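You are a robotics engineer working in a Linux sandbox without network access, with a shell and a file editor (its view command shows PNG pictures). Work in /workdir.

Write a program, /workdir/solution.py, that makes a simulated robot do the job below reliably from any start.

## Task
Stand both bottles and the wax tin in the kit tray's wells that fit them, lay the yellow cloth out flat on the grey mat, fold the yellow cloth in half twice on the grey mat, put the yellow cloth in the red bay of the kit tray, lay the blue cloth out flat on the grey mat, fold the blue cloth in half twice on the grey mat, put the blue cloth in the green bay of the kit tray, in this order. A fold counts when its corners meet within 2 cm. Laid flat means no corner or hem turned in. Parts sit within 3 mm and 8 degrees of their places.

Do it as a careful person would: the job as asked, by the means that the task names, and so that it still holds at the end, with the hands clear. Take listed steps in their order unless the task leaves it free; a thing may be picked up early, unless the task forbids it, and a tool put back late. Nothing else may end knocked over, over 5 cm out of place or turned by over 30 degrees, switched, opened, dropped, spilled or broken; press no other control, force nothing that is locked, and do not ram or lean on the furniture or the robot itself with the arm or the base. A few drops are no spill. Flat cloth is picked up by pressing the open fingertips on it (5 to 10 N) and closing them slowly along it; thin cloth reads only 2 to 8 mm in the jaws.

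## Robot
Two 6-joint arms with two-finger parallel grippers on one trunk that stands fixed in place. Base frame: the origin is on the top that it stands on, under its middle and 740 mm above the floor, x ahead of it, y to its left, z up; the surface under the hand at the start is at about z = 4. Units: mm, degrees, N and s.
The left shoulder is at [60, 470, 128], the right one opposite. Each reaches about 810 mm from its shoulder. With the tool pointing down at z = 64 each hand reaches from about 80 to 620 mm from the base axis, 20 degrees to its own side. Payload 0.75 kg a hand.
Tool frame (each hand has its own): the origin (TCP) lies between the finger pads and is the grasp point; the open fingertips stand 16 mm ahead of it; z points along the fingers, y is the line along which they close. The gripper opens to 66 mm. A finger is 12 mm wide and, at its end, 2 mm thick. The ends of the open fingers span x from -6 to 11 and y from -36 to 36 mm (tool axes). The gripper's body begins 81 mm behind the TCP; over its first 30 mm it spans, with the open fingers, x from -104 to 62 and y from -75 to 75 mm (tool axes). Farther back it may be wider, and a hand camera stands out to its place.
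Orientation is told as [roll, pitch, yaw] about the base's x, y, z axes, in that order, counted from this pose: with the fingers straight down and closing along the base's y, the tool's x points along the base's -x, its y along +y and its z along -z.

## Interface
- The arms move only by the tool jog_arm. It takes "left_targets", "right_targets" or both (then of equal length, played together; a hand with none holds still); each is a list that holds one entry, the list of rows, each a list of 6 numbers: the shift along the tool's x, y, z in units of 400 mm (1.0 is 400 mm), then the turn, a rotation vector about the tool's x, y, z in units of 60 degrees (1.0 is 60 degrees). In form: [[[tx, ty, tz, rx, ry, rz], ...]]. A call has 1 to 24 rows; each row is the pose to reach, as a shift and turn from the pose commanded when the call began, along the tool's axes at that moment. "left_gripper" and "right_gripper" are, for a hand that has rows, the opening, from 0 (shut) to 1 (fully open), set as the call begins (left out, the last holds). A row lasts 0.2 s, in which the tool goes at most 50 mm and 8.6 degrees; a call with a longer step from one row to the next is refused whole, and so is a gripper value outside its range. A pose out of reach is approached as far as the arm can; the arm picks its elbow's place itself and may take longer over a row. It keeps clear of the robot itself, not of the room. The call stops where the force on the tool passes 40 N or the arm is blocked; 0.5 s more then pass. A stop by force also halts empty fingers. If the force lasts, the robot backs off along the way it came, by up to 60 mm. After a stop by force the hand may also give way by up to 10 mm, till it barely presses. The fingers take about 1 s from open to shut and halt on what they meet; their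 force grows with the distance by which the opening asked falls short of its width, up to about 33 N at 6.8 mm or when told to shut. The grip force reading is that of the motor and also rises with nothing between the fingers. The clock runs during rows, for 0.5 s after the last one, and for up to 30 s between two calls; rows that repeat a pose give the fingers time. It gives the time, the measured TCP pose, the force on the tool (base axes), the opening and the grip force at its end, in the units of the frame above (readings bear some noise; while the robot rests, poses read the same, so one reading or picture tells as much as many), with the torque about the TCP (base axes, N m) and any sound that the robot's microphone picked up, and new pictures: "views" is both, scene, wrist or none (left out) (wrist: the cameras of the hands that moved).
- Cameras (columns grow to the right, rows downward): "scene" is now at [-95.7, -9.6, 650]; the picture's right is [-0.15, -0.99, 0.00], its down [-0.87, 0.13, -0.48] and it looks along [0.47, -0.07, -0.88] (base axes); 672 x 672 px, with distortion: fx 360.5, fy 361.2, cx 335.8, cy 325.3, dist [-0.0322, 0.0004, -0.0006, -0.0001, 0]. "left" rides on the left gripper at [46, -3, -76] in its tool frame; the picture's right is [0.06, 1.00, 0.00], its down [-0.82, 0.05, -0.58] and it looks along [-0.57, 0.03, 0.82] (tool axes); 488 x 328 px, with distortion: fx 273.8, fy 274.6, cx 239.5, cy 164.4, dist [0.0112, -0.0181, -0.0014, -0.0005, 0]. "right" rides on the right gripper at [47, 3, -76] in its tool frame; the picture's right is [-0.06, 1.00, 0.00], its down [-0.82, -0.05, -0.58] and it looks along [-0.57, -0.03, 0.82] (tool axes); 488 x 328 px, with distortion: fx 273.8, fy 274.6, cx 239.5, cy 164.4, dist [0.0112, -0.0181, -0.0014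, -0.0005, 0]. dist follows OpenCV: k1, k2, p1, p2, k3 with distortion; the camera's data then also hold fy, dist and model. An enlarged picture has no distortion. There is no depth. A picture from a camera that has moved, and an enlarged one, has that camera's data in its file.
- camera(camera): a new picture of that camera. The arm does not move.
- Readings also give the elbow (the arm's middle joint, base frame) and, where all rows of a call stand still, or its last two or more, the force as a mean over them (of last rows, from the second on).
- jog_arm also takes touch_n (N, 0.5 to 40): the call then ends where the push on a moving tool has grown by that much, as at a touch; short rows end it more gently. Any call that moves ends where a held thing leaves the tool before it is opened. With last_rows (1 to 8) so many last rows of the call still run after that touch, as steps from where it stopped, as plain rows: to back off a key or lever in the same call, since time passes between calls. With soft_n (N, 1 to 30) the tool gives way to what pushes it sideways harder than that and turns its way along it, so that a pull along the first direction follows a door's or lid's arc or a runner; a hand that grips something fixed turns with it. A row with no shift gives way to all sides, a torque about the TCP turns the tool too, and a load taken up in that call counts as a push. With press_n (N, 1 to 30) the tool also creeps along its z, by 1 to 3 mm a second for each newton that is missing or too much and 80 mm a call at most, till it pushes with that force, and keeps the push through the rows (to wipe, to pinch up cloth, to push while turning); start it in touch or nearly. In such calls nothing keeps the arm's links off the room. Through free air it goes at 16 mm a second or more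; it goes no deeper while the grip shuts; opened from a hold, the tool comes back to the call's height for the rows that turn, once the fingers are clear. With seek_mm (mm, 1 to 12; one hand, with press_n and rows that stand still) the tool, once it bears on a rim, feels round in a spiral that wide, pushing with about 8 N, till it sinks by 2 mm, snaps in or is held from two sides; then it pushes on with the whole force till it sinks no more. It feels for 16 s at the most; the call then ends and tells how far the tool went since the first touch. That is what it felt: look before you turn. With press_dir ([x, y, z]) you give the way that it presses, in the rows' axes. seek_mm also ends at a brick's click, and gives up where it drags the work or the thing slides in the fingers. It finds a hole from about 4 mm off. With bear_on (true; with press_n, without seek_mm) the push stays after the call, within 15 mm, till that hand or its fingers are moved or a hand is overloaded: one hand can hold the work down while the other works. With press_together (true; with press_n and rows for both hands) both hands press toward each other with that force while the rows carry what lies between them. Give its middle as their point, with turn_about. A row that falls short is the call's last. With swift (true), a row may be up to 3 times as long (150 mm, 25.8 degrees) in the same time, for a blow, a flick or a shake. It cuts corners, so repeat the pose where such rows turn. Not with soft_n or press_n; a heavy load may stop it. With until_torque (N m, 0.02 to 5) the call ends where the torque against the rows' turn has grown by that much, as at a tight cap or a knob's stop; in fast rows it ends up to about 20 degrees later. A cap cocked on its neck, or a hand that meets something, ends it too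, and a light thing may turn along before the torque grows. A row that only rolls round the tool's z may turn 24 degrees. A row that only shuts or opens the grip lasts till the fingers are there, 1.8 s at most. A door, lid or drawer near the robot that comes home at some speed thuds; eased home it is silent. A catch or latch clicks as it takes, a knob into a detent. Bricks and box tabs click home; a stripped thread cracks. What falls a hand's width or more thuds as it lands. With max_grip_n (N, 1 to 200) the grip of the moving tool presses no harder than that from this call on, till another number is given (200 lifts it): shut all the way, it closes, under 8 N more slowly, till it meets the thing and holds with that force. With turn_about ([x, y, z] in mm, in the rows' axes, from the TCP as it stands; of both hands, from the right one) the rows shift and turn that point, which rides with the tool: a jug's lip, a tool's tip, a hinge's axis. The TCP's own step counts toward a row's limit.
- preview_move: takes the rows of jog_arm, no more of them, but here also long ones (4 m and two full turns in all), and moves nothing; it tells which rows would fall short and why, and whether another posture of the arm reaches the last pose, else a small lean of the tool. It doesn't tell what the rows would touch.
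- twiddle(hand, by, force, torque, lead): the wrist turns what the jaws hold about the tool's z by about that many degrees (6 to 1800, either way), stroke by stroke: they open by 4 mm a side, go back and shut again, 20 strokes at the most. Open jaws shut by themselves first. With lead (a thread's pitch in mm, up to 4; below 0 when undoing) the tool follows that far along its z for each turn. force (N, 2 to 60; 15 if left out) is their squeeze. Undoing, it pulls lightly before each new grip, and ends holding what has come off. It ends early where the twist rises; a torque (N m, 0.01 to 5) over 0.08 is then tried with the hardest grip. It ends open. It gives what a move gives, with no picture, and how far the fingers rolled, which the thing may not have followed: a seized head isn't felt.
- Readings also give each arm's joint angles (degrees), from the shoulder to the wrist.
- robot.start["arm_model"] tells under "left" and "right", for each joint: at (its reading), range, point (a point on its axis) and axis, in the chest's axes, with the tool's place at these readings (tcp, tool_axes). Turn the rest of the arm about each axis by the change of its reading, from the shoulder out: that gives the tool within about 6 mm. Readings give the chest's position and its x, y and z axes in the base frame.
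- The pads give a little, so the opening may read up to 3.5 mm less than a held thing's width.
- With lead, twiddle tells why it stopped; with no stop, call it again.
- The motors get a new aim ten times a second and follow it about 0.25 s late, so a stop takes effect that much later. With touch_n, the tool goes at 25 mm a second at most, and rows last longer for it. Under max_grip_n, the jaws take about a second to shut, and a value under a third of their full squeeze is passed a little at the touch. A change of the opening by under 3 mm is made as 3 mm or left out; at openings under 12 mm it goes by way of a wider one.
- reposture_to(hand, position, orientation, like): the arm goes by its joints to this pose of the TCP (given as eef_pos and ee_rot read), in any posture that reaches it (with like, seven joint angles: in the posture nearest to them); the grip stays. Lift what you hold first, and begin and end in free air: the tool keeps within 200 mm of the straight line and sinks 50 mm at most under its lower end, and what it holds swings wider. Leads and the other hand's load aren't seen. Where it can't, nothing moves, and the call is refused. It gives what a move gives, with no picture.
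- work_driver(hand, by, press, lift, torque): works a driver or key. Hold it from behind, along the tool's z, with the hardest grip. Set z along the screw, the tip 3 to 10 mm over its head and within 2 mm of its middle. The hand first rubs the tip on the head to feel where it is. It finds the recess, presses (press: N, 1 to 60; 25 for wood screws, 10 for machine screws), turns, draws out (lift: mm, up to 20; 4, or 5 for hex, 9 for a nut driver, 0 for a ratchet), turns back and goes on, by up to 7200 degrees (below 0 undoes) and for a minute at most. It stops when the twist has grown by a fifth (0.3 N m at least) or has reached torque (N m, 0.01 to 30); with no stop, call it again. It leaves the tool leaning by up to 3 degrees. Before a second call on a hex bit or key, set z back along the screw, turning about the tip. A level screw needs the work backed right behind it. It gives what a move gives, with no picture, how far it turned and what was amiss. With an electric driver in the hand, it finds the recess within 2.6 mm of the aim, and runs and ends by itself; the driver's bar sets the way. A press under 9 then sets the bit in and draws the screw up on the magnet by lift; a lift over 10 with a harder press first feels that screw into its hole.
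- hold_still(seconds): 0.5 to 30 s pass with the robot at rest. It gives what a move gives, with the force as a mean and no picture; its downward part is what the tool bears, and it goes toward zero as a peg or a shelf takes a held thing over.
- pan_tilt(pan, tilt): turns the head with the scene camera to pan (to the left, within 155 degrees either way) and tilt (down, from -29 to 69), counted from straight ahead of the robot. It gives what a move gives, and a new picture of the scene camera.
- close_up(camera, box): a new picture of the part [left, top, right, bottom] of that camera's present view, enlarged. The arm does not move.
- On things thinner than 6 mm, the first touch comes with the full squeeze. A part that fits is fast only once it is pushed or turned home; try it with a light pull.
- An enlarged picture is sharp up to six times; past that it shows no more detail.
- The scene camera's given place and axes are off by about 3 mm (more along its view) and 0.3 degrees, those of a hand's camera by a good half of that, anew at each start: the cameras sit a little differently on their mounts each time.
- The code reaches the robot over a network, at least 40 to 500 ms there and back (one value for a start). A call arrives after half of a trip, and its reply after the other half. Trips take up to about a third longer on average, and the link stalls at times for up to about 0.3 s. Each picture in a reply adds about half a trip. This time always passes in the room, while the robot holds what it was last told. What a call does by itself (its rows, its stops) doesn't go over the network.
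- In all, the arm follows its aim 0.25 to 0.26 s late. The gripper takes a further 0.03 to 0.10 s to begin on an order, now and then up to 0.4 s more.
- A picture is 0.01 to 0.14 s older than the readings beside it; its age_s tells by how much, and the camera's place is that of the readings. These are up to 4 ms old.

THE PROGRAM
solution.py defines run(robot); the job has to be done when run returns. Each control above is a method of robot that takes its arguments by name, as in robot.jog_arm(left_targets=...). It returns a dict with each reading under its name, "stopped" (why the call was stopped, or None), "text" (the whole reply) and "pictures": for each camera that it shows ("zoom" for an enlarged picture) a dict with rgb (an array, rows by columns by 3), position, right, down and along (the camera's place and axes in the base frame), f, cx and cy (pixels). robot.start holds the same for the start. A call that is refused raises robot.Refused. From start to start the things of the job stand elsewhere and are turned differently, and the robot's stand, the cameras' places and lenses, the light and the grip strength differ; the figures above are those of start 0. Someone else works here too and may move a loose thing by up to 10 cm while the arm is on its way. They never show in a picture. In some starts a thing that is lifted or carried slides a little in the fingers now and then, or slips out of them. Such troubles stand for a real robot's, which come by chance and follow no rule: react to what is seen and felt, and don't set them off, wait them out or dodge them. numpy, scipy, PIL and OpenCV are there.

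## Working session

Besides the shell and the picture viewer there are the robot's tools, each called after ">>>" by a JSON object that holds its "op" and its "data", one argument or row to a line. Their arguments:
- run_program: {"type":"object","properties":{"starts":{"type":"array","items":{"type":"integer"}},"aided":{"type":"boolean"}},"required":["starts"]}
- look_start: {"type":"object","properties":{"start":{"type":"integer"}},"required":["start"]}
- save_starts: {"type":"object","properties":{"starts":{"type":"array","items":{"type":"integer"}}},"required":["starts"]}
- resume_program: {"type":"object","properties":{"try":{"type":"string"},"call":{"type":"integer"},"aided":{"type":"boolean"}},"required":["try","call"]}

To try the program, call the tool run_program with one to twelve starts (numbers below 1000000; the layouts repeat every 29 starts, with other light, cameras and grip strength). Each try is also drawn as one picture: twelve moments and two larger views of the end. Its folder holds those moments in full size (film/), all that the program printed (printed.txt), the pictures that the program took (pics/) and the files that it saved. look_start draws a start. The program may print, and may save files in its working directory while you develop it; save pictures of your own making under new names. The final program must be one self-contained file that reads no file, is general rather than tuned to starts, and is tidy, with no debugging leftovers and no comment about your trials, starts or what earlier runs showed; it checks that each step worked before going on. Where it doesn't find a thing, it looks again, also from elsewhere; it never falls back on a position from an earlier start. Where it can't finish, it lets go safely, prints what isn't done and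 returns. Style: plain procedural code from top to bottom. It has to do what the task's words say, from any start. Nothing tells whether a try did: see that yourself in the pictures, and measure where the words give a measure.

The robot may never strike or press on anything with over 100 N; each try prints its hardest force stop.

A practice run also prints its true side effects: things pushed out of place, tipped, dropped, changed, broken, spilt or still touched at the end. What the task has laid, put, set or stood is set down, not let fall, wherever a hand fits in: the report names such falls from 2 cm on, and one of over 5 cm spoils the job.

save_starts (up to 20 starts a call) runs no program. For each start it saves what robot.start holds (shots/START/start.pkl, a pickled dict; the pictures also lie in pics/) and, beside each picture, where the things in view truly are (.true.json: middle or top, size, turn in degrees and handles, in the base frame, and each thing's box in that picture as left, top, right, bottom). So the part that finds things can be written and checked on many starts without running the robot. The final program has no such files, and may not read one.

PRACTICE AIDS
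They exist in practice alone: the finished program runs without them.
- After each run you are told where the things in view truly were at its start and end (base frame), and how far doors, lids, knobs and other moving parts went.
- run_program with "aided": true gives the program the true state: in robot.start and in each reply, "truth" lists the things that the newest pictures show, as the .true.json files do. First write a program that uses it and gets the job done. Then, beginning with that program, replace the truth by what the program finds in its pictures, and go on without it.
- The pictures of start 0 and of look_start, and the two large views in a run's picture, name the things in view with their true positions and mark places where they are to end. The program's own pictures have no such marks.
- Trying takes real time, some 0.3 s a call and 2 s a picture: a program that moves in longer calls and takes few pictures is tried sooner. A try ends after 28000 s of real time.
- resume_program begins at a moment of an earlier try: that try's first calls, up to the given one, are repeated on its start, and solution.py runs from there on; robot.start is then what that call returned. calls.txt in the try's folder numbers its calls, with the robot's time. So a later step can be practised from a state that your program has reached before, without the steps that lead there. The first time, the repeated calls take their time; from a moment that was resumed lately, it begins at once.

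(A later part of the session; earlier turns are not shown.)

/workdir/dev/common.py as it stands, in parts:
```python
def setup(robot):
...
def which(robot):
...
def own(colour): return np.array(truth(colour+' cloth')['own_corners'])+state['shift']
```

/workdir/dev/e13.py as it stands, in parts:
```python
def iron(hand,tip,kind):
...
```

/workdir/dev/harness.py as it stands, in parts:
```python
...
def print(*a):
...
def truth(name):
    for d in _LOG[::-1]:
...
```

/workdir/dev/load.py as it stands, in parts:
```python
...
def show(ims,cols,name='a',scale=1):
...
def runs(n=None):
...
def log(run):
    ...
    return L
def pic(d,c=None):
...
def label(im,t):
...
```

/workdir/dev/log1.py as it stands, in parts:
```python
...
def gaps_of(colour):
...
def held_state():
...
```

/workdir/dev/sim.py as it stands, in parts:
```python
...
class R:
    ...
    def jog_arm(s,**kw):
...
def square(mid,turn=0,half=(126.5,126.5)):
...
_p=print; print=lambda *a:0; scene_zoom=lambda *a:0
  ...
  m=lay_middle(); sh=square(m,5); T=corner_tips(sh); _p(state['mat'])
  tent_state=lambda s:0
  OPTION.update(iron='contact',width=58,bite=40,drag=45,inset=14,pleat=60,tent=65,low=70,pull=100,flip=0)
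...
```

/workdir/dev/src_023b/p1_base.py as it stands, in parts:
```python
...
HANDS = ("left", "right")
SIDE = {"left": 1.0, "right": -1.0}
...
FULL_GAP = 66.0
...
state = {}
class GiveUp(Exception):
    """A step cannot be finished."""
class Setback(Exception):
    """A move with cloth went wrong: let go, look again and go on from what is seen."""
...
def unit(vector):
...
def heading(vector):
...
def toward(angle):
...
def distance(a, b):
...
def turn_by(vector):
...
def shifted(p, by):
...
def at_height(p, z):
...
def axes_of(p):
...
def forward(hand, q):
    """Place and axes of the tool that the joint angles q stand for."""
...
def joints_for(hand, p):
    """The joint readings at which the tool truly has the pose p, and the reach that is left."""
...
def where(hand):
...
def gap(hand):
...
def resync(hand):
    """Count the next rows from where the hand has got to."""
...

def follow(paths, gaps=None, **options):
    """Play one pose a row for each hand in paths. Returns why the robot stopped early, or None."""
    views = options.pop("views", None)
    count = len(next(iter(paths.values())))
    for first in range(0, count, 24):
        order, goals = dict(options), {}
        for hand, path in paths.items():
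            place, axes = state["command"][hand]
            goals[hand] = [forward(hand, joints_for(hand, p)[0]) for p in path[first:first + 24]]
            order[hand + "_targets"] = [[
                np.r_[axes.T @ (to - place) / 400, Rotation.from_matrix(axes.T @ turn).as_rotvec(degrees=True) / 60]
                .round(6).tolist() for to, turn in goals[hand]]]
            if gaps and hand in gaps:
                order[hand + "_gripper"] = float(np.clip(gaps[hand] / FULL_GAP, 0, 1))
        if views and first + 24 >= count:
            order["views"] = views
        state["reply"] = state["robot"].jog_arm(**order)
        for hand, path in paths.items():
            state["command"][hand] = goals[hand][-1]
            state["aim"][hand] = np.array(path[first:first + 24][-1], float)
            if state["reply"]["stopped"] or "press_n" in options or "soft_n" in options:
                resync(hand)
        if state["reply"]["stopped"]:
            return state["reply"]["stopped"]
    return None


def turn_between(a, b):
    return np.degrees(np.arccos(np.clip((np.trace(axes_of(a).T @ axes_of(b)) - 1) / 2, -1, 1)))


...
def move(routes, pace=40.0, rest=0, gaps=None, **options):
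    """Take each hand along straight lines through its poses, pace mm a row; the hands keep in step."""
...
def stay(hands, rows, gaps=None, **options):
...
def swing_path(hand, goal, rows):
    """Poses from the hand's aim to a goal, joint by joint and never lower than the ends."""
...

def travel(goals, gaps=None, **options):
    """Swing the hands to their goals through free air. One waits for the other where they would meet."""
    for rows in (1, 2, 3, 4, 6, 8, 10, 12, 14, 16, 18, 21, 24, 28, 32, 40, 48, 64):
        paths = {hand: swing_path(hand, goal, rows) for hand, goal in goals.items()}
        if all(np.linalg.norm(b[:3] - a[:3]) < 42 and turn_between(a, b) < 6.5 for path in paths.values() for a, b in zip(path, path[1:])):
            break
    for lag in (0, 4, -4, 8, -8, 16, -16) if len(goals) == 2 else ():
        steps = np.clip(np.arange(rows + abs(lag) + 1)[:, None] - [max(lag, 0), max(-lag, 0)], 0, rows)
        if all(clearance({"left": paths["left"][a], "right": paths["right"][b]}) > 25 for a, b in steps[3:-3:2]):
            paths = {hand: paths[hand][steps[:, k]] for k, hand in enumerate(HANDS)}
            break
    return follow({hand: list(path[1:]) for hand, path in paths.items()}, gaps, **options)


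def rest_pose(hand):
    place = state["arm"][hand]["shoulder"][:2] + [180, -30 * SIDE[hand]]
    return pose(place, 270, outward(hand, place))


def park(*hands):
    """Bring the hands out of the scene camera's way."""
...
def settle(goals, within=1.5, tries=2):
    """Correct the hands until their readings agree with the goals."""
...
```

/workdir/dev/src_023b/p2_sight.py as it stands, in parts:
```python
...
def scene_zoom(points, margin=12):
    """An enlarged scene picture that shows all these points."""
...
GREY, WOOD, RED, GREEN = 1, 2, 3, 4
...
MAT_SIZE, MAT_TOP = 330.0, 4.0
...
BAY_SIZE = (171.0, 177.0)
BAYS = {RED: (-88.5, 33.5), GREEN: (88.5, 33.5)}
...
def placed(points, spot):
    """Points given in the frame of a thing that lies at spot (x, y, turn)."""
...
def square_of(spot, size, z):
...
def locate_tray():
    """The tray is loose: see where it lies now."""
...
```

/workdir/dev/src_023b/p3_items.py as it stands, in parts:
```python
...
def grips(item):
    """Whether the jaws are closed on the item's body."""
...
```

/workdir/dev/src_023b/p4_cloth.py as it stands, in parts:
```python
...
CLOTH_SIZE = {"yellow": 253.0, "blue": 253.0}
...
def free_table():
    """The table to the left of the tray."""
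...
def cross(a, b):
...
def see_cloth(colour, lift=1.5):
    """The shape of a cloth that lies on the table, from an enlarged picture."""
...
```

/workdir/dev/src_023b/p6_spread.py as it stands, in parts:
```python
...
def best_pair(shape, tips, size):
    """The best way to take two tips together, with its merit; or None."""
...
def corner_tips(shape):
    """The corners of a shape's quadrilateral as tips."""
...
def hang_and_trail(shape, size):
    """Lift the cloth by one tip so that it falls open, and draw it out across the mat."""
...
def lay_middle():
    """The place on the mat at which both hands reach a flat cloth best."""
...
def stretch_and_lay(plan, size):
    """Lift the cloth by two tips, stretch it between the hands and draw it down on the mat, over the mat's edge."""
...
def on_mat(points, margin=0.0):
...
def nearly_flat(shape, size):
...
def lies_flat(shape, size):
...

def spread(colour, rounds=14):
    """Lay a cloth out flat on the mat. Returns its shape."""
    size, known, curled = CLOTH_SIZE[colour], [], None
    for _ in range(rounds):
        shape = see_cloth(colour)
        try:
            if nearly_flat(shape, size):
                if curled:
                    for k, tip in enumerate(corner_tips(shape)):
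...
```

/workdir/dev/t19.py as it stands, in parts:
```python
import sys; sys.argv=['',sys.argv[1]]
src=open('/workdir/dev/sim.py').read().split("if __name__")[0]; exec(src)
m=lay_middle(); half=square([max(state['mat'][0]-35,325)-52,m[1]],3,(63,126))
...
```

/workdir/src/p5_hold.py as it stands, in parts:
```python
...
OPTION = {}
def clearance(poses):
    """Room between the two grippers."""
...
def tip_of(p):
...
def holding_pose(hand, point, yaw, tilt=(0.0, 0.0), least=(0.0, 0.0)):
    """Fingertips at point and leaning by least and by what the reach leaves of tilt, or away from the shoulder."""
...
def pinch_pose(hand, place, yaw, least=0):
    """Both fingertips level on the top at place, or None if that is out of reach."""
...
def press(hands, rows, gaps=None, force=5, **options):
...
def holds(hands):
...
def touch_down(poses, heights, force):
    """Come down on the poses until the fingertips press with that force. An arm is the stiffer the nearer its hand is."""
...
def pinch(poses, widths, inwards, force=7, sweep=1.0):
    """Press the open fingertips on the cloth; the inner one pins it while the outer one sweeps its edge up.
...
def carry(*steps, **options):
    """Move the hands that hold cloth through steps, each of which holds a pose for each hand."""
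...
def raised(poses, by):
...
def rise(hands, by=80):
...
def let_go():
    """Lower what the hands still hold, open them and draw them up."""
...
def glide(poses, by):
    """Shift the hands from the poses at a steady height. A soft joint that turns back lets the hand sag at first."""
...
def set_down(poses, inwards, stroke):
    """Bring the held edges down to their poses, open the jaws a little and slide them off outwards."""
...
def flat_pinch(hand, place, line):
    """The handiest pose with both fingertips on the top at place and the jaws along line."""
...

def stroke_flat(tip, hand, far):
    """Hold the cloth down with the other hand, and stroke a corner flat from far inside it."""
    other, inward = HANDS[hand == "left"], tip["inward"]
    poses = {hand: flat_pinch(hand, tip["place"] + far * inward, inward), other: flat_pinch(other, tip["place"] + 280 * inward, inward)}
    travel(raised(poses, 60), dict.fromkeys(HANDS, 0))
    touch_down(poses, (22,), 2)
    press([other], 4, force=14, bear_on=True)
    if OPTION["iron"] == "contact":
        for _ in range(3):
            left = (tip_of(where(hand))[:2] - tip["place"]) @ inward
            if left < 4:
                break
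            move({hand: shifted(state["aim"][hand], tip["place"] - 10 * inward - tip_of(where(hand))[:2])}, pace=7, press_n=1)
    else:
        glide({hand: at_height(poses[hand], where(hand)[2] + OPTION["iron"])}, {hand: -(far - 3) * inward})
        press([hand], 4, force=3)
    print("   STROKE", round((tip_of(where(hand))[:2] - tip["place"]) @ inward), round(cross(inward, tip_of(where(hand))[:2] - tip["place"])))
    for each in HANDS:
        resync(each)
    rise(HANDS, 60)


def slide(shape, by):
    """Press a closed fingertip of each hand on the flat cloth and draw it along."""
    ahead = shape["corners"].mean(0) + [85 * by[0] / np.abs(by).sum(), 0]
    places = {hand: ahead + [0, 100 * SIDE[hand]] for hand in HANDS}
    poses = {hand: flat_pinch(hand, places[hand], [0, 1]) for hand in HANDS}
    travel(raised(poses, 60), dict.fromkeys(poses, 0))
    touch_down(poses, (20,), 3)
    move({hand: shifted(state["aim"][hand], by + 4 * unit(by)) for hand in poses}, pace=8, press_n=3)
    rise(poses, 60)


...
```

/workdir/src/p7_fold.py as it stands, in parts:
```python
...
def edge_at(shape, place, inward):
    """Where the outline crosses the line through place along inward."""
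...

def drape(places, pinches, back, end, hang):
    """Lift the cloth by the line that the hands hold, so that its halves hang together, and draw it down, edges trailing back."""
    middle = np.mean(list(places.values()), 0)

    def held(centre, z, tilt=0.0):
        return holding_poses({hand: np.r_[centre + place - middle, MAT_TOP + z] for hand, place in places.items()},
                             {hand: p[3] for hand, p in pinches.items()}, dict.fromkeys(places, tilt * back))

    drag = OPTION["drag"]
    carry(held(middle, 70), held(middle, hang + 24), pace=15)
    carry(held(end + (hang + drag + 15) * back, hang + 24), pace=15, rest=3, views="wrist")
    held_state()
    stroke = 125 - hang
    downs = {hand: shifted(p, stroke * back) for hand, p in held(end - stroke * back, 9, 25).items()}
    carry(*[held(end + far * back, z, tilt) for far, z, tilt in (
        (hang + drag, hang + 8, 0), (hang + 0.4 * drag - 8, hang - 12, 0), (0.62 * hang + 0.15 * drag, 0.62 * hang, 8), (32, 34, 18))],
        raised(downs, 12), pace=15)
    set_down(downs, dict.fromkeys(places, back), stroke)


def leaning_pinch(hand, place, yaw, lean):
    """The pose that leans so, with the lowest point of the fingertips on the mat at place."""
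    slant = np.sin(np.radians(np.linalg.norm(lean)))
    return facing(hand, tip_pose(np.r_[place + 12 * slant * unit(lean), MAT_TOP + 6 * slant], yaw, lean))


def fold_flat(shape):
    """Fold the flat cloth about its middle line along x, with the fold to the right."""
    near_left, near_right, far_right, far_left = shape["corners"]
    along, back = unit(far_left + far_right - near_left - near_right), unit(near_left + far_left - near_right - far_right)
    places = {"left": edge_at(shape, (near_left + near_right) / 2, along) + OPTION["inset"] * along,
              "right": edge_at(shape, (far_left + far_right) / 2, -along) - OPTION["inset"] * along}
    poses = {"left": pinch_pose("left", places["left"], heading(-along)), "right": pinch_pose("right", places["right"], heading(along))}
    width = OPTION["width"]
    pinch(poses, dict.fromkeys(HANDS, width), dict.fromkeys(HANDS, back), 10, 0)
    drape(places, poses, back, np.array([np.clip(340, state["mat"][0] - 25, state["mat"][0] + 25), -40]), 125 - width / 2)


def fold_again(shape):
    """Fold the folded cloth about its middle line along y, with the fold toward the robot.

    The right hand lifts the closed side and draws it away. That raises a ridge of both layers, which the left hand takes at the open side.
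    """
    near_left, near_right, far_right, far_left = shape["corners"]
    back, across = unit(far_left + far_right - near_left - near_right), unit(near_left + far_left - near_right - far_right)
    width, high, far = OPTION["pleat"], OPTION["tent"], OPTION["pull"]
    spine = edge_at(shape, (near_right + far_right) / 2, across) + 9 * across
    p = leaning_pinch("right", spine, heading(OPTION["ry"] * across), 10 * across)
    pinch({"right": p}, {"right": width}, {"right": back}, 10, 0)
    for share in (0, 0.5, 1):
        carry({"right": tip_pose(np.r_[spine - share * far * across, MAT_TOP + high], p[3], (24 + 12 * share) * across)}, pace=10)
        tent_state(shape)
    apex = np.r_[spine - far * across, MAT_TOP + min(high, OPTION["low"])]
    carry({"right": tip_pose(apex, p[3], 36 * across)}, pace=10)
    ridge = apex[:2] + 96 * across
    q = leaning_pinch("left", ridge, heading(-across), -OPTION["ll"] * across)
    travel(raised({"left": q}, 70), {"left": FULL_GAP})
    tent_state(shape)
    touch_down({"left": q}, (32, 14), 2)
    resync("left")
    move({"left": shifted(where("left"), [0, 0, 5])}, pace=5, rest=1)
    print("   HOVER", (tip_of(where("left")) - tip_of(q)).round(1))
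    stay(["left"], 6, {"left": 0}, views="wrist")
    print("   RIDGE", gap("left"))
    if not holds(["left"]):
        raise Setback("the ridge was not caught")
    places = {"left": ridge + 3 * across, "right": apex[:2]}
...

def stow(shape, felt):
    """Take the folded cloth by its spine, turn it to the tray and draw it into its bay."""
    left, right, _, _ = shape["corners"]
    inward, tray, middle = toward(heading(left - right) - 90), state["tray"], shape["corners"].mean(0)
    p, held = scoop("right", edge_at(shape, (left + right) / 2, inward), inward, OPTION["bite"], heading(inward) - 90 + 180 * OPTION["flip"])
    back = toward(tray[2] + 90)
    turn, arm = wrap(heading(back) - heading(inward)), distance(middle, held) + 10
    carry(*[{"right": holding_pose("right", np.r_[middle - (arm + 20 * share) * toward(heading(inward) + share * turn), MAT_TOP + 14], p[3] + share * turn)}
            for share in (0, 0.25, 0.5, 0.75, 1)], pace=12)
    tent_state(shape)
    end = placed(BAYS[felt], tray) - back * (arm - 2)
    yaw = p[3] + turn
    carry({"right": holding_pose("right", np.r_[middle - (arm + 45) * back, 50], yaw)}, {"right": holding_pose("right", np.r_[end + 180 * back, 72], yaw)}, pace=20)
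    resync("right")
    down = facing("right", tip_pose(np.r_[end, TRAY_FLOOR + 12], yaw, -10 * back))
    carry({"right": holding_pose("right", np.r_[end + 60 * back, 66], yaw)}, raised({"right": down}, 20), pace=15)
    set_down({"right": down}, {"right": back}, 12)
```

View /workdir/view/a.png

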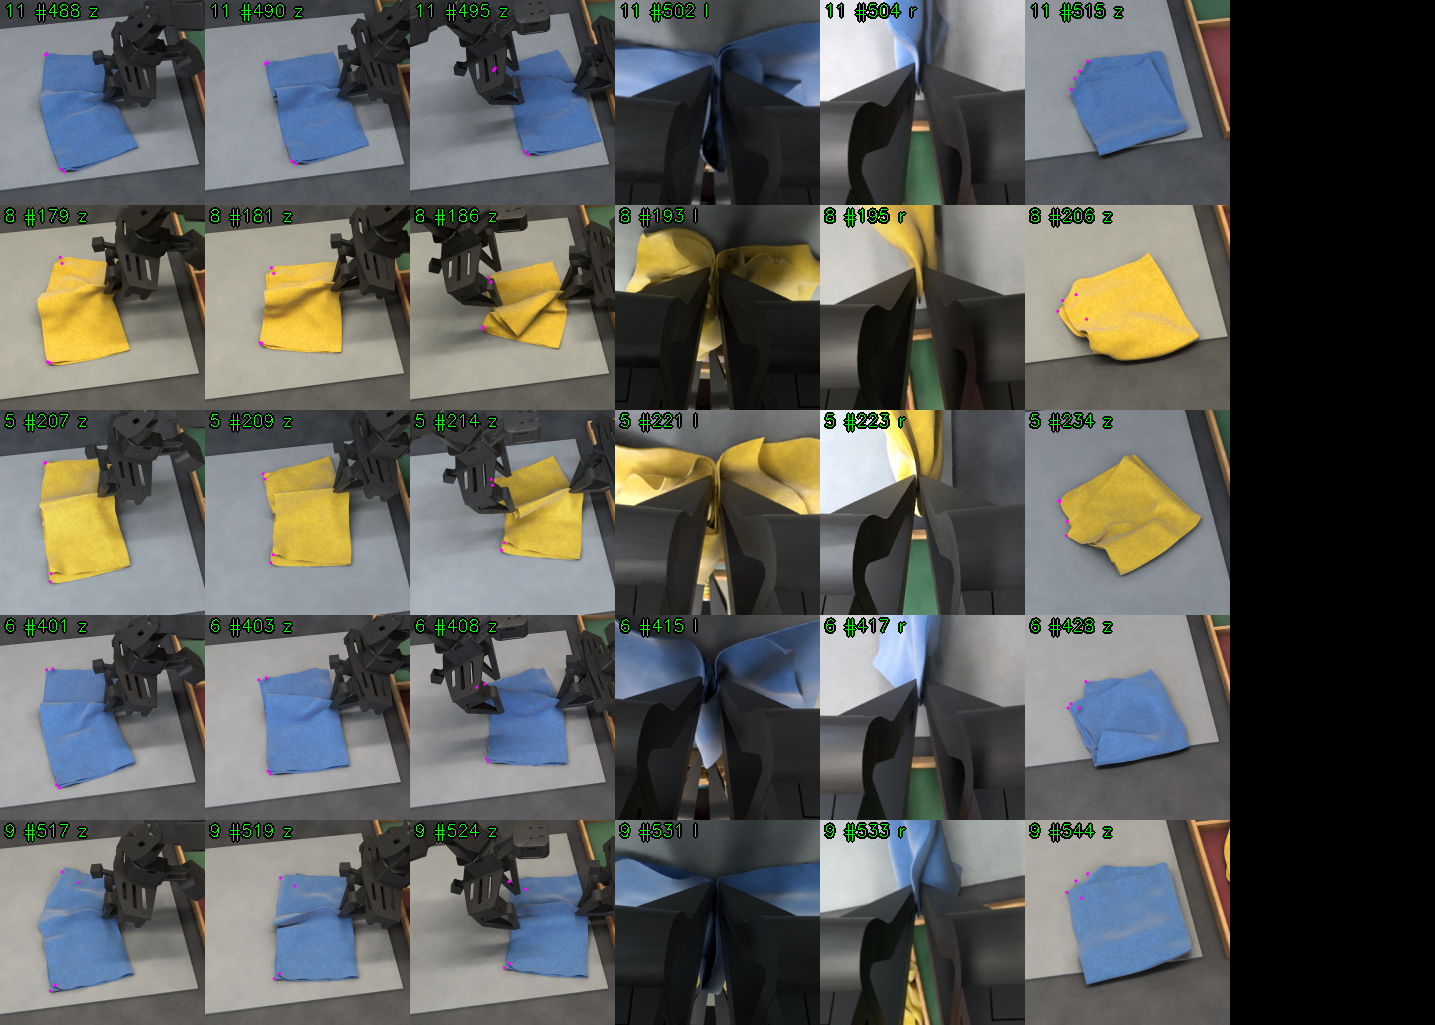

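```bash
cd /workdir; cat > dev/hang.py <<'E'
import sys; sys.path.insert(0,'/workdir/dev')
from tips import *
n,name=sys.argv[1:3]; ims=[]
for r in runs(n):
    s=r.split('start')[-1]
    if sys.argv[3:] and s not in sys.argv[3:]: continue
    L=log(r)
    for i,d in enumerate(L):
        if name in d['stack'] and 'drape' in d['stack']:
            for h in d['pictures']:
                im=pic(d,h)['rgb']; ims.append(label(cv2.resize(im,(360,242),interpolation=cv2.INTER_AREA),f'{s} #{i} {h[0]}'))
show(ims,4)
E
python3 dev/hang.py 24 fold_again 11 8 5 9 0
```

```text
(no output)
```

View /workdir/view/a.png

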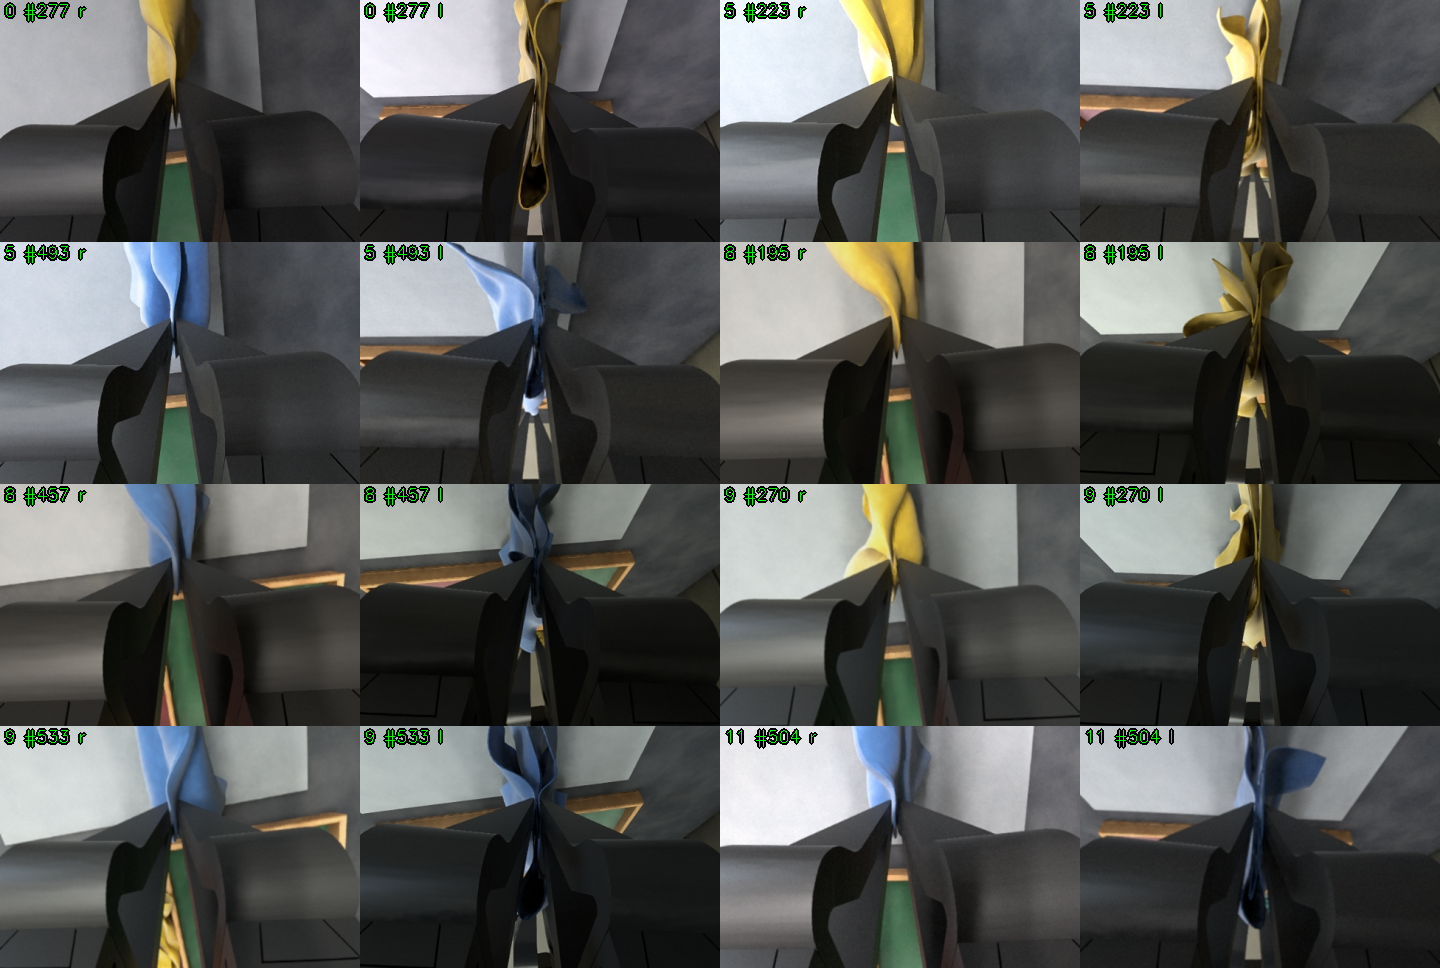

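```bash
cd /workdir; grep -B4 -E "steps farther" runs/024_start4/log.txt runs/024_start9/log.txt | cut -d/ -f3- | cut -c1-330; python3 - <<'E'
import re,glob,numpy as np
for r in sorted(glob.glob('/workdir/runs/024_*'),key=lambda r:int(r.split('start')[1])):
    T=open(r+'/log.txt').read().split('\n'); n=9
    for l in T:
        if 'CASE' in l: case=' '.join(re.findall(r'pleat=\d+|tent=\d+|pull=\d+',l))
        if 'OWN one' in l: c0=np.array(eval(l.split('one')[1])); n=0
        if 'TENT' in l and n<2:
            h,c=eval(l.split('TENT')[1].split('open')[0].replace('] [[','], [[')); c=np.array(c); d=c-c0; n+=1
            print(r.split('start')[1],case,n,h,'near',d[:2,:2].mean(0),'far',d[2:,:2].mean(0),'mid0-hand %.0f mid-hand %.0f'%(c0[:,0].mean()-h[0],c[:,0].mean()-h[0]))
E
```

```text
log.txt-#509 drape>set_down>glide>move  t=915.2 w=3 |l n5 [292.7  -9.3  29.2 -99.8  12.5 -28.9] F[6.1, -12.3, -4.7] g13.0/0.0 |r n5 [ 291.4 -132.5   33.   -91.7   21.7   24.1] F[5.0, 5.3, -5.4] g12.6/0.2
log.txt-#510 drape>set_down>glide>move  t=916.0 w=3 |l n6 [289.3  -9.5  29.1 -99.8  12.5 -28.9] F[5.7, -11.8, -3.9] g13.0/0.0 |r n6 [ 291.9 -132.3   33.7  -91.5   21.9   24.1] F[6.2, 8.2, -3.0] g12.6/0.1
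log.txt-#511 drape>set_down>glide>move  t=916.8 w=3 |l n7 [284.6  -9.1  28.9 -99.8  12.5 -29. ] F[6.5, -10.9, -4.2] g13.0/0.1 |r n7 [ 290.8 -132.2   34.4  -91.3   21.9   24.2] F[4.8, 8.7, -3.4] g12.6/0.0
log.txt-#512 drape>set_down>rise>move  t=918.2 w=4 |l n4 [283.   -6.1  95.  -99.7  12.7 -28.8] F[1.2, -1.2, -7.0] g13.0/0.0 |r n4 [ 297.7 -135.4   97.7  -90.8   21.    23.7] F[-0.2, 0.7, -6.1] g12.6/0.0
log.txt:   GIVEUP row 5 steps farther than a row can; nothing moved
--
log.txt-#104 stroke_flat>touch_down>press>stay  t=190.9 w=1 |l n2 [ 341.1    4.5   88.6 -104.5    1.5   -5.2] F[14.5, -20.7, 6.3] g0.0/26.7 |r n2 [ 274.4 -138.8   66.2   89.6    0.7   -1.2] F[-12.0, 1.7, -3.2] g0.0/25.5
log.txt-#105 spread>stroke_flat>press>stay  t=192.3 w=1 |l n4 [ 343.7    1.9   85.1 -104.4    2.2   -6.5] F[12.4, -17.0, 12.3] g0.0/26.2
log.txt-#106 do_cloth>spread>stroke_flat>move  t=195.0 w=2 |r n24 [ 310.4 -134.5   51.7   95.5   -0.1   -1.9] F[5.7, 7.6, -1.1] g0.0/25.5 STOP stopped in row 11 (right hand): the arm was blocked (hand on the other arm); the commanded pose is now the measured one
log.txt-#107 do_cloth>spread>stroke_flat>move  t=196.0 w=1 |r n24 [ 315.1 -135.6   51.9   96.7   -0.2   -1.8] F[-8.2, -8.2, -3.6] g0.0/25.5
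log.txt:   SETBACK row 1 steps farther than a row can; nothing moved
0 pleat=44 tent=20 pull=70 1 [335.0, -52.0, 7.0] near [  2.5 -28.5] far [-11.  -15.5] mid0-hand 12 mid-hand 7
0 pleat=44 tent=20 pull=70 2 [332.0, -87.0, 8.0] near [  5.  -58.5] far [-36.5 -24.5] mid0-hand 14 mid-hand -1
1 pleat=44 tent=40 pull=70 1 [370.0, -47.0, 21.0] near [12. -9.] far [-11.5  -6. ] mid0-hand 6 mid-hand 6
1 pleat=44 tent=40 pull=70 2 [366.0, -81.0, 24.0] near [ 36.  -19.5] far [-35. -21.] mid0-hand 10 mid-hand 10
2 pleat=44 tent=20 pull=100 1 [362.0, -47.0, 7.0] near [ 5.  -4.5] far [-15.5 -18. ] mid0-hand 14 mid-hand 9
2 pleat=44 tent=20 pull=100 2 [353.0, -98.0, 8.0] near [ 11.5 -42.5] far [-37.5 -40.5] mid0-hand 24 mid-hand 10
3 pleat=44 tent=20 pull=70 1 [363.0, -54.0, 7.0] near [ 6.5 -2.5] far [-6.5 -9.5] mid0-hand 3 mid-hand 3
3 pleat=44 tent=20 pull=70 2 [364.0, -89.0, 8.0] near [ 28.5 -18. ] far [-31.5 -16.5] mid0-hand 2 mid-hand 1
4 pleat=44 tent=65 pull=70 1 [368.0, -53.0, 46.0] near [ 14.  -16.5] far [-11. -11.] mid0-hand 10 mid-hand 12
4 pleat=44 tent=65 pull=70 2 [362.0, -88.0, 50.0] near [ 31.  -36.5] far [-33.  -21.5] mid0-hand 16 mid-hand 16
5 pleat=44 tent=65 pull=100 1 [324.0, -38.0, 47.0] near [ 15.5 -16. ] far [-19.5 -13.5] mid0-hand -1 mid-hand -3
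5 pleat=44 tent=65 pull=100 2 [322.0, -87.0, 51.0] near [ 42.5 -42.5] far [-49. -36.] mid0-hand 1 mid-hand -2
5 pleat=44 tent=20 pull=70 1 [320.0, -52.0, 7.0] near [  8.5 -14.5] far [-12.5 -12. ] mid0-hand -2 mid-hand -4
5 pleat=44 tent=20 pull=70 2 [316.0, -87.0, 8.0] near [ 22.5 -32.5] far [-18.5 -43. ] mid0-hand 2 mid-hand 4
6 pleat=60 tent=20 pull=100 1 [366.0, -52.0, 8.0] near [ 10.5 -26. ] far [ -6.5 -27. ] mid0-hand -0 mid-hand 2
6 pleat=60 tent=20 pull=100 2 [366.0, -102.0, 8.0] near [ 29. -55.] far [-22.  -58.5] mid0-hand -0 mid-hand 3
6 pleat=60 tent=40 pull=70 1 [366.0, -53.0, 22.0] near [  6.  -26.5] far [-12. -26.] mid0-hand 1 mid-hand -2
6 pleat=60 tent=40 pull=70 2 [366.0, -88.0, 24.0] near [ 28.  -37.5] far [-36. -39.] mid0-hand 1 mid-hand -3
7 pleat=60 tent=65 pull=70 1 [325.0, -39.0, 45.0] near [  4.5 -27. ] far [-15.5 -33.5] mid0-hand 6 mid-hand 1
7 pleat=60 tent=65 pull=70 2 [327.0, -74.0, 48.0] near [ 17.  -45.5] far [-34.  -43.5] mid0-hand 4 mid-hand -4
8 pleat=60 tent=65 pull=70 1 [361.0, -53.0, 45.0] near [ 24. -25.] far [-11.5 -30. ] mid0-hand 2 mid-hand 8
8 pleat=60 tent=65 pull=70 2 [359.0, -87.0, 48.0] near [ 55.  -37.5] far [-36.  -39.5] mid0-hand 4 mid-hand 14
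8 pleat=60 tent=20 pull=100 1 [361.0, -63.0, 7.0] near [  7.5 -23. ] far [-17. -17.] mid0-hand 8 mid-hand 4
8 pleat=60 tent=20 pull=100 2 [358.0, -114.0, 8.0] near [ 20. -60.] far [-52. -38.] mid0-hand 12 mid-hand -4
9 pleat=60 tent=20 pull=70 1 [365.0, -54.0, 8.0] near [  7. -29.] far [ -7.5 -18.5] mid0-hand 2 mid-hand 1
9 pleat=60 tent=20 pull=70 2 [363.0, -89.0, 8.0] near [ 10.  -59.5] far [-21.5 -40. ] mid0-hand 4 mid-hand -2
9 pleat=60 tent=40 pull=100 1 [364.0, -55.0, 24.0] near [  7. -30.] far [-15.  -25.5] mid0-hand 6 mid-hand 2
9 pleat=60 tent=40 pull=100 2 [358.0, -104.0, 26.0] near [ 22.5 -59.5] far [-28.5 -46.5] mid0-hand 12 mid-hand 8
10 pleat=60 tent=40 pull=70 1 [363.0, -59.0, 21.0] near [  1.  -30.5] far [-21. -12.] mid0-hand 2 mid-hand -8
10 pleat=60 tent=40 pull=70 2 [361.0, -94.0, 24.0] near [ 22.  -36.5] far [-47. -29.] mid0-hand 4 mid-hand -8
11 pleat=60 tent=20 pull=100 1 [362.0, -47.0, 7.0] near [  3.5 -28.5] far [-12. -25.] mid0-hand 2 mid-hand -2
11 pleat=60 tent=20 pull=100 2 [363.0, -96.0, 9.0] near [ 11. -69.] far [-36.5 -50.5] mid0-hand 1 mid-hand -12
```

```bash
cd /workdir; cp -r src dev/src_024; python3 - <<'E'
import re
def sub(f,a,b):
    s=open(f).read(); assert s.count(a)==1,(f,a,s.count(a)); open(f,'w').write(s.replace(a,b))
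def between(f,a,b,new):
    s=open(f).read(); i=s.index(a); j=s.index(b,i) if b else len(s); open(f,'w').write(s[:i]+new+s[j:])
f='src/p1_base.py'
between(f,'def follow(','def turn_between','''def turn_vector(turn):
    return Rotation.from_matrix(turn).as_rotvec(degrees=True)


def rows_for(paths):
    """The place and axes to command for each pose of the paths, with rows put in where a step is too long."""
    rows = [{hand: state["command"][hand] for hand in paths}]
    for poses in zip(*paths.values()):
        last, steps = rows[-1], {}
        for hand, p in zip(paths, poses):
            place, axes = forward(hand, joints_for(hand, p)[0])
            steps[hand] = place - last[hand][0], turn_vector(axes @ last[hand][1].T)
        parts = 1 + int(max(max(np.linalg.norm(shift) / 48, np.linalg.norm(turn) / 8.3) for shift, turn in steps.values()))
        rows += [{hand: (last[hand][0] + share * shift, turn_by(share * turn) @ last[hand][1]) for hand, (shift, turn) in steps.items()}
                 for share in np.arange(1, parts + 1) / parts]
    return rows[1:]


def follow(paths, gaps=None, **options):
    """Play one pose a row for each hand in paths. Returns why the robot stopped early, or None."""
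    views = options.pop("views", None)
    rows = rows_for(paths)
    for first in range(0, len(rows), 24):
        order, batch = dict(options), rows[first:first + 24]
        for hand in paths:
            place, axes = state["command"][hand]
            order[hand + "_targets"] = [[np.r_[axes.T @ (row[hand][0] - place) / 400, turn_vector(axes.T @ row[hand][1]) / 60]
                                         .round(6).tolist() for row in batch]]
            if gaps and hand in gaps:
                order[hand + "_gripper"] = float(np.clip(gaps[hand] / FULL_GAP, 0, 1))
            if "press_n" in options and len(paths) == 1:
                order.setdefault("press_dir", (-axes_of(state["aim"][hand])[2]).round(4).tolist())
        if views and first + 24 >= len(rows):
            order["views"] = views
        state["reply"] = state["robot"].jog_arm(**order)
        for hand, path in paths.items():
            state["command"][hand], state["aim"][hand] = batch[-1][hand], np.array(path[-1], float)
            if state["reply"]["stopped"] or "press_n" in options:
                resync(hand)
        if state["reply"]["stopped"]:
            return state["reply"]["stopped"]
    return None


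''')
between(f,'def travel(','def rest_pose','''def swing_paths(goals):
    """Paths on which the hands swing to their goals, one waiting for the other if need be, and whether they keep clear."""
    for rows in (1, 2, 3, 4, 6, 8, 10, 12, 14, 16, 18, 21, 24, 28, 32, 40, 48, 64):
        paths = {hand: swing_path(hand, goal, rows) for hand, goal in goals.items()}
        if all(np.linalg.norm(b[:3] - a[:3]) < 42 and turn_between(a, b) < 6.5 for path in paths.values() for a, b in zip(path, path[1:])):
            break
    if len(goals) == 1:
        return paths, True
    needed = min(25, clearance(goals) - 4, clearance(state["aim"]) - 4)
    for lag in (0, 4, -4, 8, -8, 16, -16):
        steps = np.clip(np.arange(rows + abs(lag) + 1)[:, None] - [max(lag, 0), max(-lag, 0)], 0, rows)
        if all(clearance({"left": paths["left"][a], "right": paths["right"][b]}) > needed for a, b in steps[1::2]):
            return {hand: paths[hand][steps[:, k]] for k, hand in enumerate(HANDS)}, True
    return paths, False


def travel(goals, gaps=None, **options):
    """Swing the hands to their goals through free air, by way of their own sides where they would meet."""
    paths, clear = swing_paths(goals)
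    if not clear:
        aside = {hand: path[len(path) // 2] + [0, 110 * SIDE[hand], 40, 0, 0, 0] for hand, path in paths.items()}
        follow({hand: list(path[1:]) for hand, path in swing_paths(aside)[0].items()}, gaps)
        paths = swing_paths(goals)[0]
    return follow({hand: list(path[1:]) for hand, path in paths.items()}, gaps, **options)


''')
f='src/p5_hold.py'
between(f,'def stroke_flat(','def slide(','''def iron(tips, starts):
    """Stroke two opposite corners flat from so far inside them, each while the other hand holds the cloth down."""
    inwards = {hand: tip["inward"] for hand, tip in tips.items()}
    poses = {hand: flat_pinch(hand, tip["place"] + starts[hand] * inwards[hand], inwards[hand]) for hand, tip in tips.items()}
    if travel(raised(poses, 60), dict.fromkeys(HANDS, 0)):
        raise Setback("the way was blocked")
    touch_down(poses, (22,), 2)
    for hand in HANDS:
        glide({hand: at_height(poses[hand], where(hand)[2] + 3)}, {hand: -(starts[hand] - 3) * inwards[hand]})
        press([hand], 4, force=3)
    print("   STROKE", [round((tip_of(where(hand))[:2] - tips[hand]["place"]) @ inwards[hand]) for hand in HANDS])
    if OPTION["crimp"]:
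        rise(HANDS, 35)
        poses = {hand: flat_pinch(hand, tip["place"] + 29 * inwards[hand], inwards[hand]) for hand, tip in tips.items()}
        move(raised(poses, 35), gaps=dict.fromkeys(HANDS, 36))
        touch_down(poses, (16,), 4)
        press(HANDS, 3, dict.fromkeys(HANDS, 36 - OPTION["crimp"]), force=4)
    rise(HANDS, 70)


''')
f='src/p6_spread.py'
between(f,'def spread(',None,'''def iron_corners(shape, least):
    """Iron each pair of opposite corners of which one falls short by more than least."""
    tips = corner_tips(shape)
    for ends in ({"left": 0, "right": 2}, {"left": 3, "right": 1}):
        if shape["missing"][list(ends.values())].max() > least:
            iron({hand: tips[k] for hand, k in ends.items()}, {hand: np.clip(2 * shape["missing"][k] + 22, 48, 85) for hand, k in ends.items()})


def spread(colour, rounds=14, known=()):
    """Lay a cloth out flat on the mat. Returns its shape."""
    size, ironed = CLOTH_SIZE[colour], 0
    for _ in range(rounds):
        shape = see_cloth(colour)
        try:
            if nearly_flat(shape, size) and abs(heading(shape["corners"][0] - shape["corners"][1]) - 90) < 20:
                middle = shape["corners"].mean(0)
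                if not on_mat(shape["corners"], 2) or distance(middle, lay_middle()) > 32:
                    slide(shape, lay_middle() - middle)
                    continue
                if ironed and lies_flat(shape, size):
                    return shape
                if ironed < 2:
                    iron_corners(shape, 9 if ironed else -1)
                    ironed += 1
                    continue
            ironed = 0
            for tip in shape["tips"]:
                tip["clean"] = max([tip["clean"]] + [0.6 * clean for place, clean in known if distance(place, tip["place"]) < 30])
            pair = best_pair(shape, shape["tips"], size)
            print("   PAIR", pair and ([t["place"].round().tolist() for t in pair["tips"].values()], round(pair["merit"], 3)))
            if pair and pair["merit"] > (0.04 if known else 0.1):
                known = stretch_and_lay(pair, size)
            else:
                known = hang_and_trail(shape, size)
        except (Setback, state["robot"].Refused) as trouble:
            print("   SETBACK", trouble)
            let_go()
            known = ()
    raise GiveUp(f"the {colour} cloth would not lie flat")
''')
f='src/p7_fold.py'
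between(f,'def drape(','def leaning_pinch','''def span_along(shape, place, way):
    """How far the cloth reaches from place along way, backward and forward."""
    offset = shape["outline"] - place
    along = offset[np.abs(cross(way, offset)) < 6] @ way
    if not len(along):
        raise Setback("the cloth is not where it was")
    return np.array([np.median(along[along < along.min() + 10]), np.median(along[along > along.max() - 10])])


def drape(grips, depths, leans, back, end):
    """Lift the cloth by the crest that the hands hold, so that its halves hang together, and draw it down to end, edges trailing back."""
    places = {hand: tip_of(p)[:2] for hand, p in grips.items()}
    middle, deep = np.mean(list(places.values()), 0), np.mean(list(depths.values()))
    hang = 125 - deep

    def held(centre, z, tilt=0.0, laid=0.0):
        return {hand: holding_pose(hand, np.r_[centre + places[hand] - middle + laid * (depths[hand] - deep) * back,
                                               MAT_TOP + z - (1 - laid) * (depths[hand] - deep)], p[3], tilt * back, leans[hand])
                for hand, p in grips.items()}

    start = end + (hang + OPTION["drag"]) * back
    carry(held(middle, 70), pace=15)
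    for hand in HANDS:
        resync(hand)
    carry(held(middle, hang + 45), held(start + 8 * back, hang + 45), pace=15, rest=2, views="wrist")
    held_state()
    for hand in HANDS:
        resync(hand)
    stroke = max(depths.values())
    downs = {hand: shifted(p, stroke * back) for hand, p in held(end - stroke * back, 9, 25, 1).items()}
    carry(held(start, hang + 16), held(end + (hang + 8) * back, hang - 16), held(end + 0.64 * hang * back, 0.6 * hang, 8, 0.3),
          held(end + 32 * back, 34, 18, 0.7), raised(downs, 12), pace=15)
    set_down(downs, dict.fromkeys(HANDS, back), stroke)


''')
between(f,'def fold_flat(','def stow(','''def fold_flat(shape):
    """Fold the flat cloth about its middle line along x, with the fold to the right."""
    near_left, near_right, far_right, far_left = shape["corners"]
    along, back = unit(far_left + far_right - near_left - near_right), unit(near_left + far_left - near_right - far_right)
    poses = {"left": pinch_pose("left", edge_at(shape, (near_left + near_right) / 2, along) + 14 * along, heading(-along)),
             "right": pinch_pose("right", edge_at(shape, (far_left + far_right) / 2, -along) - 14 * along, heading(along))}
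    if any(p is None for p in poses.values()):
        raise Setback("out of reach")
    pinch(poses, dict.fromkeys(HANDS, 44), dict.fromkeys(HANDS, back), 10, 0)
    drape(poses, dict.fromkeys(HANDS, 20), dict.fromkeys(HANDS, (0, 0)), back, np.array([np.clip(340, state["mat"][0] - 25, state["mat"][0] + 25), -80]))


def fold_again(shape, colour):
    """Fold the folded cloth about its middle line along y, with the fold toward the robot.

    The right hand lifts the closed side and draws it away. That raises a ridge of both layers, which the left hand takes at the open side.
    """
    near_left, near_right, far_right, far_left = shape["corners"]
    back = unit(far_right - near_right)
    across = toward(heading(back) + 90)
    spine = edge_at(shape, (near_right + far_right) / 2, across)
    spine = spine + span_along(shape, spine + 25 * across, back).mean() * back
    length = np.ptp(span_along(shape, spine + 92 * across, back))
    leans = {"left": -32 * across, "right": 32 * across}
    right = leaning_pinch("right", spine + 7 * across, heading(-across), leans["right"])
    pinch({"right": right}, {"right": OPTION["pleat"]}, {"right": back}, 10, 0)
    right = shifted(right, [0, 0, OPTION["tent"]])
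    carry({"right": right}, pace=10)
    for again in (True, True, True, False):
        settle({"right": right}, 2.5, 1)
        seen = cloth_shape(scene_zoom(np.insert(shape["outline"], 2, MAT_TOP, 1)), colour, MAT_TOP + 3, free_table())
        ends = span_along(seen or shape, tip_of(where("right"))[:2] + 79 * across, back)
        lacking = OPTION["surplus"] - (length - np.ptp(ends))
        tent_note(ends, length)
        if not again or (lacking < 5 and abs(ends.mean()) < OPTION["centre"]):
            break
        right = shifted(right, np.clip(ends.mean(), -12, 12) * (OPTION["centre"] < 9) * back - np.clip(0.8 * lacking, 0, 25) * across)
        carry({"right": right}, pace=6)
    right = where("right")
    left = leaning_pinch("left", tip_of(right)[:2] + 96 * across + ends.mean() * back, heading(-across), leans["left"])
    travel(raised({"left": left}, 70), {"left": OPTION["open"]})
    touch_down({"left": left}, (32, 14), 2)
    move({"left": shifted(where("left"), [0, 0, 5])}, pace=5, rest=1)
    print("   HOVER", (tip_of(where("left")) - tip_of(left)).round(1))
    stay(["left"], 6, {"left": 0}, views="wrist")
    print("   RIDGE", gap("left"))
    tent_state(shape)
    if not holds(["left"]):
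        raise Setback("the ridge was not caught")
    depths = {"left": (length - np.ptp(ends)) / 2 + 14, "right": OPTION["pleat"] / 2 - 2}
    end = np.array([max(state["mat"][0] - 115, 255), (tip_of(left) + tip_of(right))[1] / 2])
    drape({"left": left, "right": right}, depths, leans, back, end)


''')
E
cat > dev/e19.py <<'E'
def see_stowed(colour,felt):
    park(*HANDS); locate_tray(); b=placed(BAYS[felt],state['tray'])
    scene_zoom(square_of(np.r_[b,0],BAY_SIZE,5)); t=truth(colour+' cloth')
    print('   STOWED',gaps_of(colour),own(colour)[:,2],t['lies_open'],(np.array(t['corners'])[:,:2]+state['shift'][:2]-b).round().tolist(),t['top_z'])
def note(tag,colour):
    c=own(colour)[state['order']]; d=lambda i,j:round(float(np.linalg.norm(c[i]-c[j])))
    print('   OWN',tag,c.round().astype(int).tolist(),'t=%d'%state['reply']['time'],{'flat':'','one':[d(0,1),d(2,3)]}.get(tag,max(gaps_of(colour))))
    return max(d(0,1),d(2,3)) if tag=='one' else max(gaps_of(colour))
def tent_note(ends,length):
    c=own(state['colour'])[state['order']]; h=tip_of(where('right'))
    print('   TENT',h.round().tolist(),'S %.0f off %.1f'%(length-np.ptp(ends),ends.mean()),(c[:,:2]-h[:2]).round().astype(int).tolist())
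def tent_state(shape):
    m=shape['corners'].mean(0); scene_zoom(np.array([[m[0]+a,m[1]+b,z] for a in (-135,135) for b in (-100,100) for z in (0,50)]))
    c=own(state['colour'])[state['order']]; h=tip_of(where('left'))
    if h[2]<60: print('   GRIP',(c[:,:2]-h[:2]).round().astype(int).tolist(),[round(distance(p,h)) for p in c],[round(distance(p,tip_of(where('right')))) for p in c])
def unfold(colour,folds):
    shape=see_cloth(colour,3); tips=[dict(t,bite=(50.,-8.)) for t in corner_tips(shape)]; size=CLOTH_SIZE[colour]
    if folds==1:
        plan=best_pair(shape,[tips[0],tips[3]],size)
        print('   UNFOLD',bool(plan))
        if plan: return stretch_and_lay(plan,size)
    return hang_and_trail(dict(shape,tips=tips[3:]),size)
def attempt(colour,felt,known):
    size=CLOTH_SIZE[colour]
    shape=spread(colour,12,known)
    c=own(colour); state['order']=[int(np.argmin([distance(p,q) for p in c])) for q in shape['corners']]; note('flat',colour)
    print('   FOLD1'); fold_flat(shape)
    shape=see_cloth(colour,3)
    if note('one',colour)>22: return unfold(colour,1)
    print('   FOLD2'); fold_again(shape,colour)
    shape=see_cloth(colour,5)
    if note('two',colour)>(26 if colour=='blue' or state['reply']['time']<330 else 60): return unfold(colour,2)
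    print('   STOW'); locate_tray(); stow(shape,felt); see_stowed(colour,felt); note('bay',colour)
def run(robot):
    setup(robot); k=which(robot); n=0; clock=_tm.time()
    for colour,felt in (('yellow',RED),('blue',GREEN)):
        state['colour']=colour; known=()
        while known is not None:
            if state['reply']['time']>800: return
            OPTION.update(crimp=(0,8)[(k+n)%2],drag=80,pleat=(40,52)[k//6%2],tent=(22,40)[(k//3+n)%2],surplus=(24,36,48)[(k+n)%3],centre=(3,3,3,99)[(k//2+n)%4],open=66,bite=40,flip=0); n+=1
            print('   CASE',k,colour,' '.join(f'{a}={b}' for a,b in OPTION.items())); locate_tray()
            try: known=attempt(colour,felt,known)
            except (Setback,robot.Refused) as e:
                print('   SETBACK',e); let_go(); known=()
            except GiveUp as e:
                print('   GIVEUP',e); let_go(); return
E
python3 - <<'E'
s=open('/workdir/dev/sim.py').read()
i=s.index("  tent_state=lambda")
s=s[:i]+'''  tent_state=tent_note=lambda *s:0
  OPTION.update(crimp=8,drag=80,pleat=40,tent=22,surplus=0,centre=3,open=66,bite=40,flip=0)
  for mid,turn in ((m,5),(m+[25,0],-12),(m-[25,15],12)):
    sh=square(mid,turn); sh['missing']=np.array([30,5,30,5])
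    attempt('iron',lambda:iron_corners(sh,-1))
    attempt('fold1',lambda:fold_flat(sh))
  cloth_shape=lambda *a:None
  for t,turn in ((22,3),(40,-10),(22,10)):
    half=square([np.clip(340,state['mat'][0]-25,state['mat'][0]+25),-40],turn,(126,63))
    OPTION.update(tent=t); attempt('fold2',lambda:fold_again(half,'yellow'))
  pk=square([max(state['mat'][0]-115,255)+40,-50],3,(63,63))
  for felt in (RED,GREEN): attempt('stow',lambda:stow(pk,felt))
  T=[dict(t,bite=(50.,-8.)) for t in corner_tips(half)]; plan=best_pair(half,[T[0],T[3]],253); _p('unfold',plan and plan['cost'])
  if plan: attempt('unfold',lambda:stretch_and_lay(plan,253))
  T=[dict(t,bite=(50.,-8.)) for t in corner_tips(pk)]; attempt('unfold2',lambda:hang_and_trail(dict(pk,tips=T[3:]),253))
'''
open('/workdir/dev/sim.py','w').write(s)
E
grep -n "soft_n\|press_n" src/p2* src/p3* | head; dev/build.sh dev/keys.py dev/resume.py dev/common.py dev/log1.py dev/e19.py; for k in 8 10; do python3 dev/sim.py $k | cut -c1-220; done
```

```text
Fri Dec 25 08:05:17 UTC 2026
undefined: set()
[(array([  5., -33., 112.,   3., 101.,  -3.]), [5.5, -33.4, 0.0, 111.8, 3.3, 100.9, -3.1]), (array([  8., -32., 113.,   3., 100.,  -2.]), [8.0, -32.5, 0.0, 113.1, 3.1, 99.9, -1.9])]
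[394.11 -12.27  -0.02]
iron clear 44 rows 173 cpu 1.1 [] 
fold1 clear 7 rows 139 cpu 0.6 [] ['drape', 'carry', 'move', 'follow']
iron clear 44 rows 164 cpu 0.9 [] 
fold1 clear 30 rows 142 cpu 0.8 [] 
iron clear 44 rows 163 cpu 1.0 [] 
fold1 clear 1 rows 138 cpu 1.0 [] ['drape', 'carry', 'move', 'follow']
fold2 clear 29 rows 149 cpu 0.7 [] 
fold2 clear 21 rows 154 cpu 0.7 [('left', array([ 257.,   12.,   26., -100.,    7.,  -34.]), array([ 32.,  18., -63.]), 215), ('right', array([246., -98.,  27., -87.,   6.,  32.]), array([ 44.,  18., 106.]), 281)] 
fold2 clear 25 rows 147 cpu 0.5 [] 
stow clear 361 rows 87 cpu 0.2 [] 
stow clear 361 rows 96 cpu 0.3 [] 
unfold 1.969628133141125
unfold clear 19 rows 156 cpu 0.6 [] 
unfold2 clear 229 rows 128 cpu 0.4 [] 
[(array([  8., -33., 112.,   1.,  99.,  -4.]), [7.9, -33.3, 0.0, 112.2, 1.3, 99.3, -3.9]), (array([ 10., -32., 113.,  -1., 100.,  -1.]), [9.6, -32.3, 0.0, 112.7, -1.3, 99.6, -1.3])]
[341.11 -59.08  -0.09]
iron clear 44 rows 172 cpu 0.9 [] 
fold1 clear 23 rows 138 cpu 0.7 [] 
iron clear 44 rows 173 cpu 0.9 [] 
fold1 clear 42 rows 139 cpu 0.7 [] 
iron clear 44 rows 163 cpu 0.7 [] 
fold1 clear 11 rows 144 cpu 0.7 [] ['drape', 'carry', 'move', 'follow']
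fold2 clear 27 rows 149 cpu 0.5 [('left', array([244.,   8.,  37., -87.,  27., -31.]), array([-60.,  18.,  38.]), 223), ('left', array([244.,   8.,  33., -87.,  27., -31.]), array([-62.,  17.,  40.]), 223)] 
SETBACK out of reach
fold2 clear 21 rows 119 cpu 0.4 [] 
fold2 clear 25 rows 146 cpu 0.5 [] 
stow clear 360 rows 88 cpu 0.2 [] 
stow clear 360 rows 95 cpu 0.2 [] 
unfold 1.8638142253690848
unfold clear 16 rows 154 cpu 0.7 [] 
unfold2 clear 230 rows 127 cpu 0.4 [] 
```

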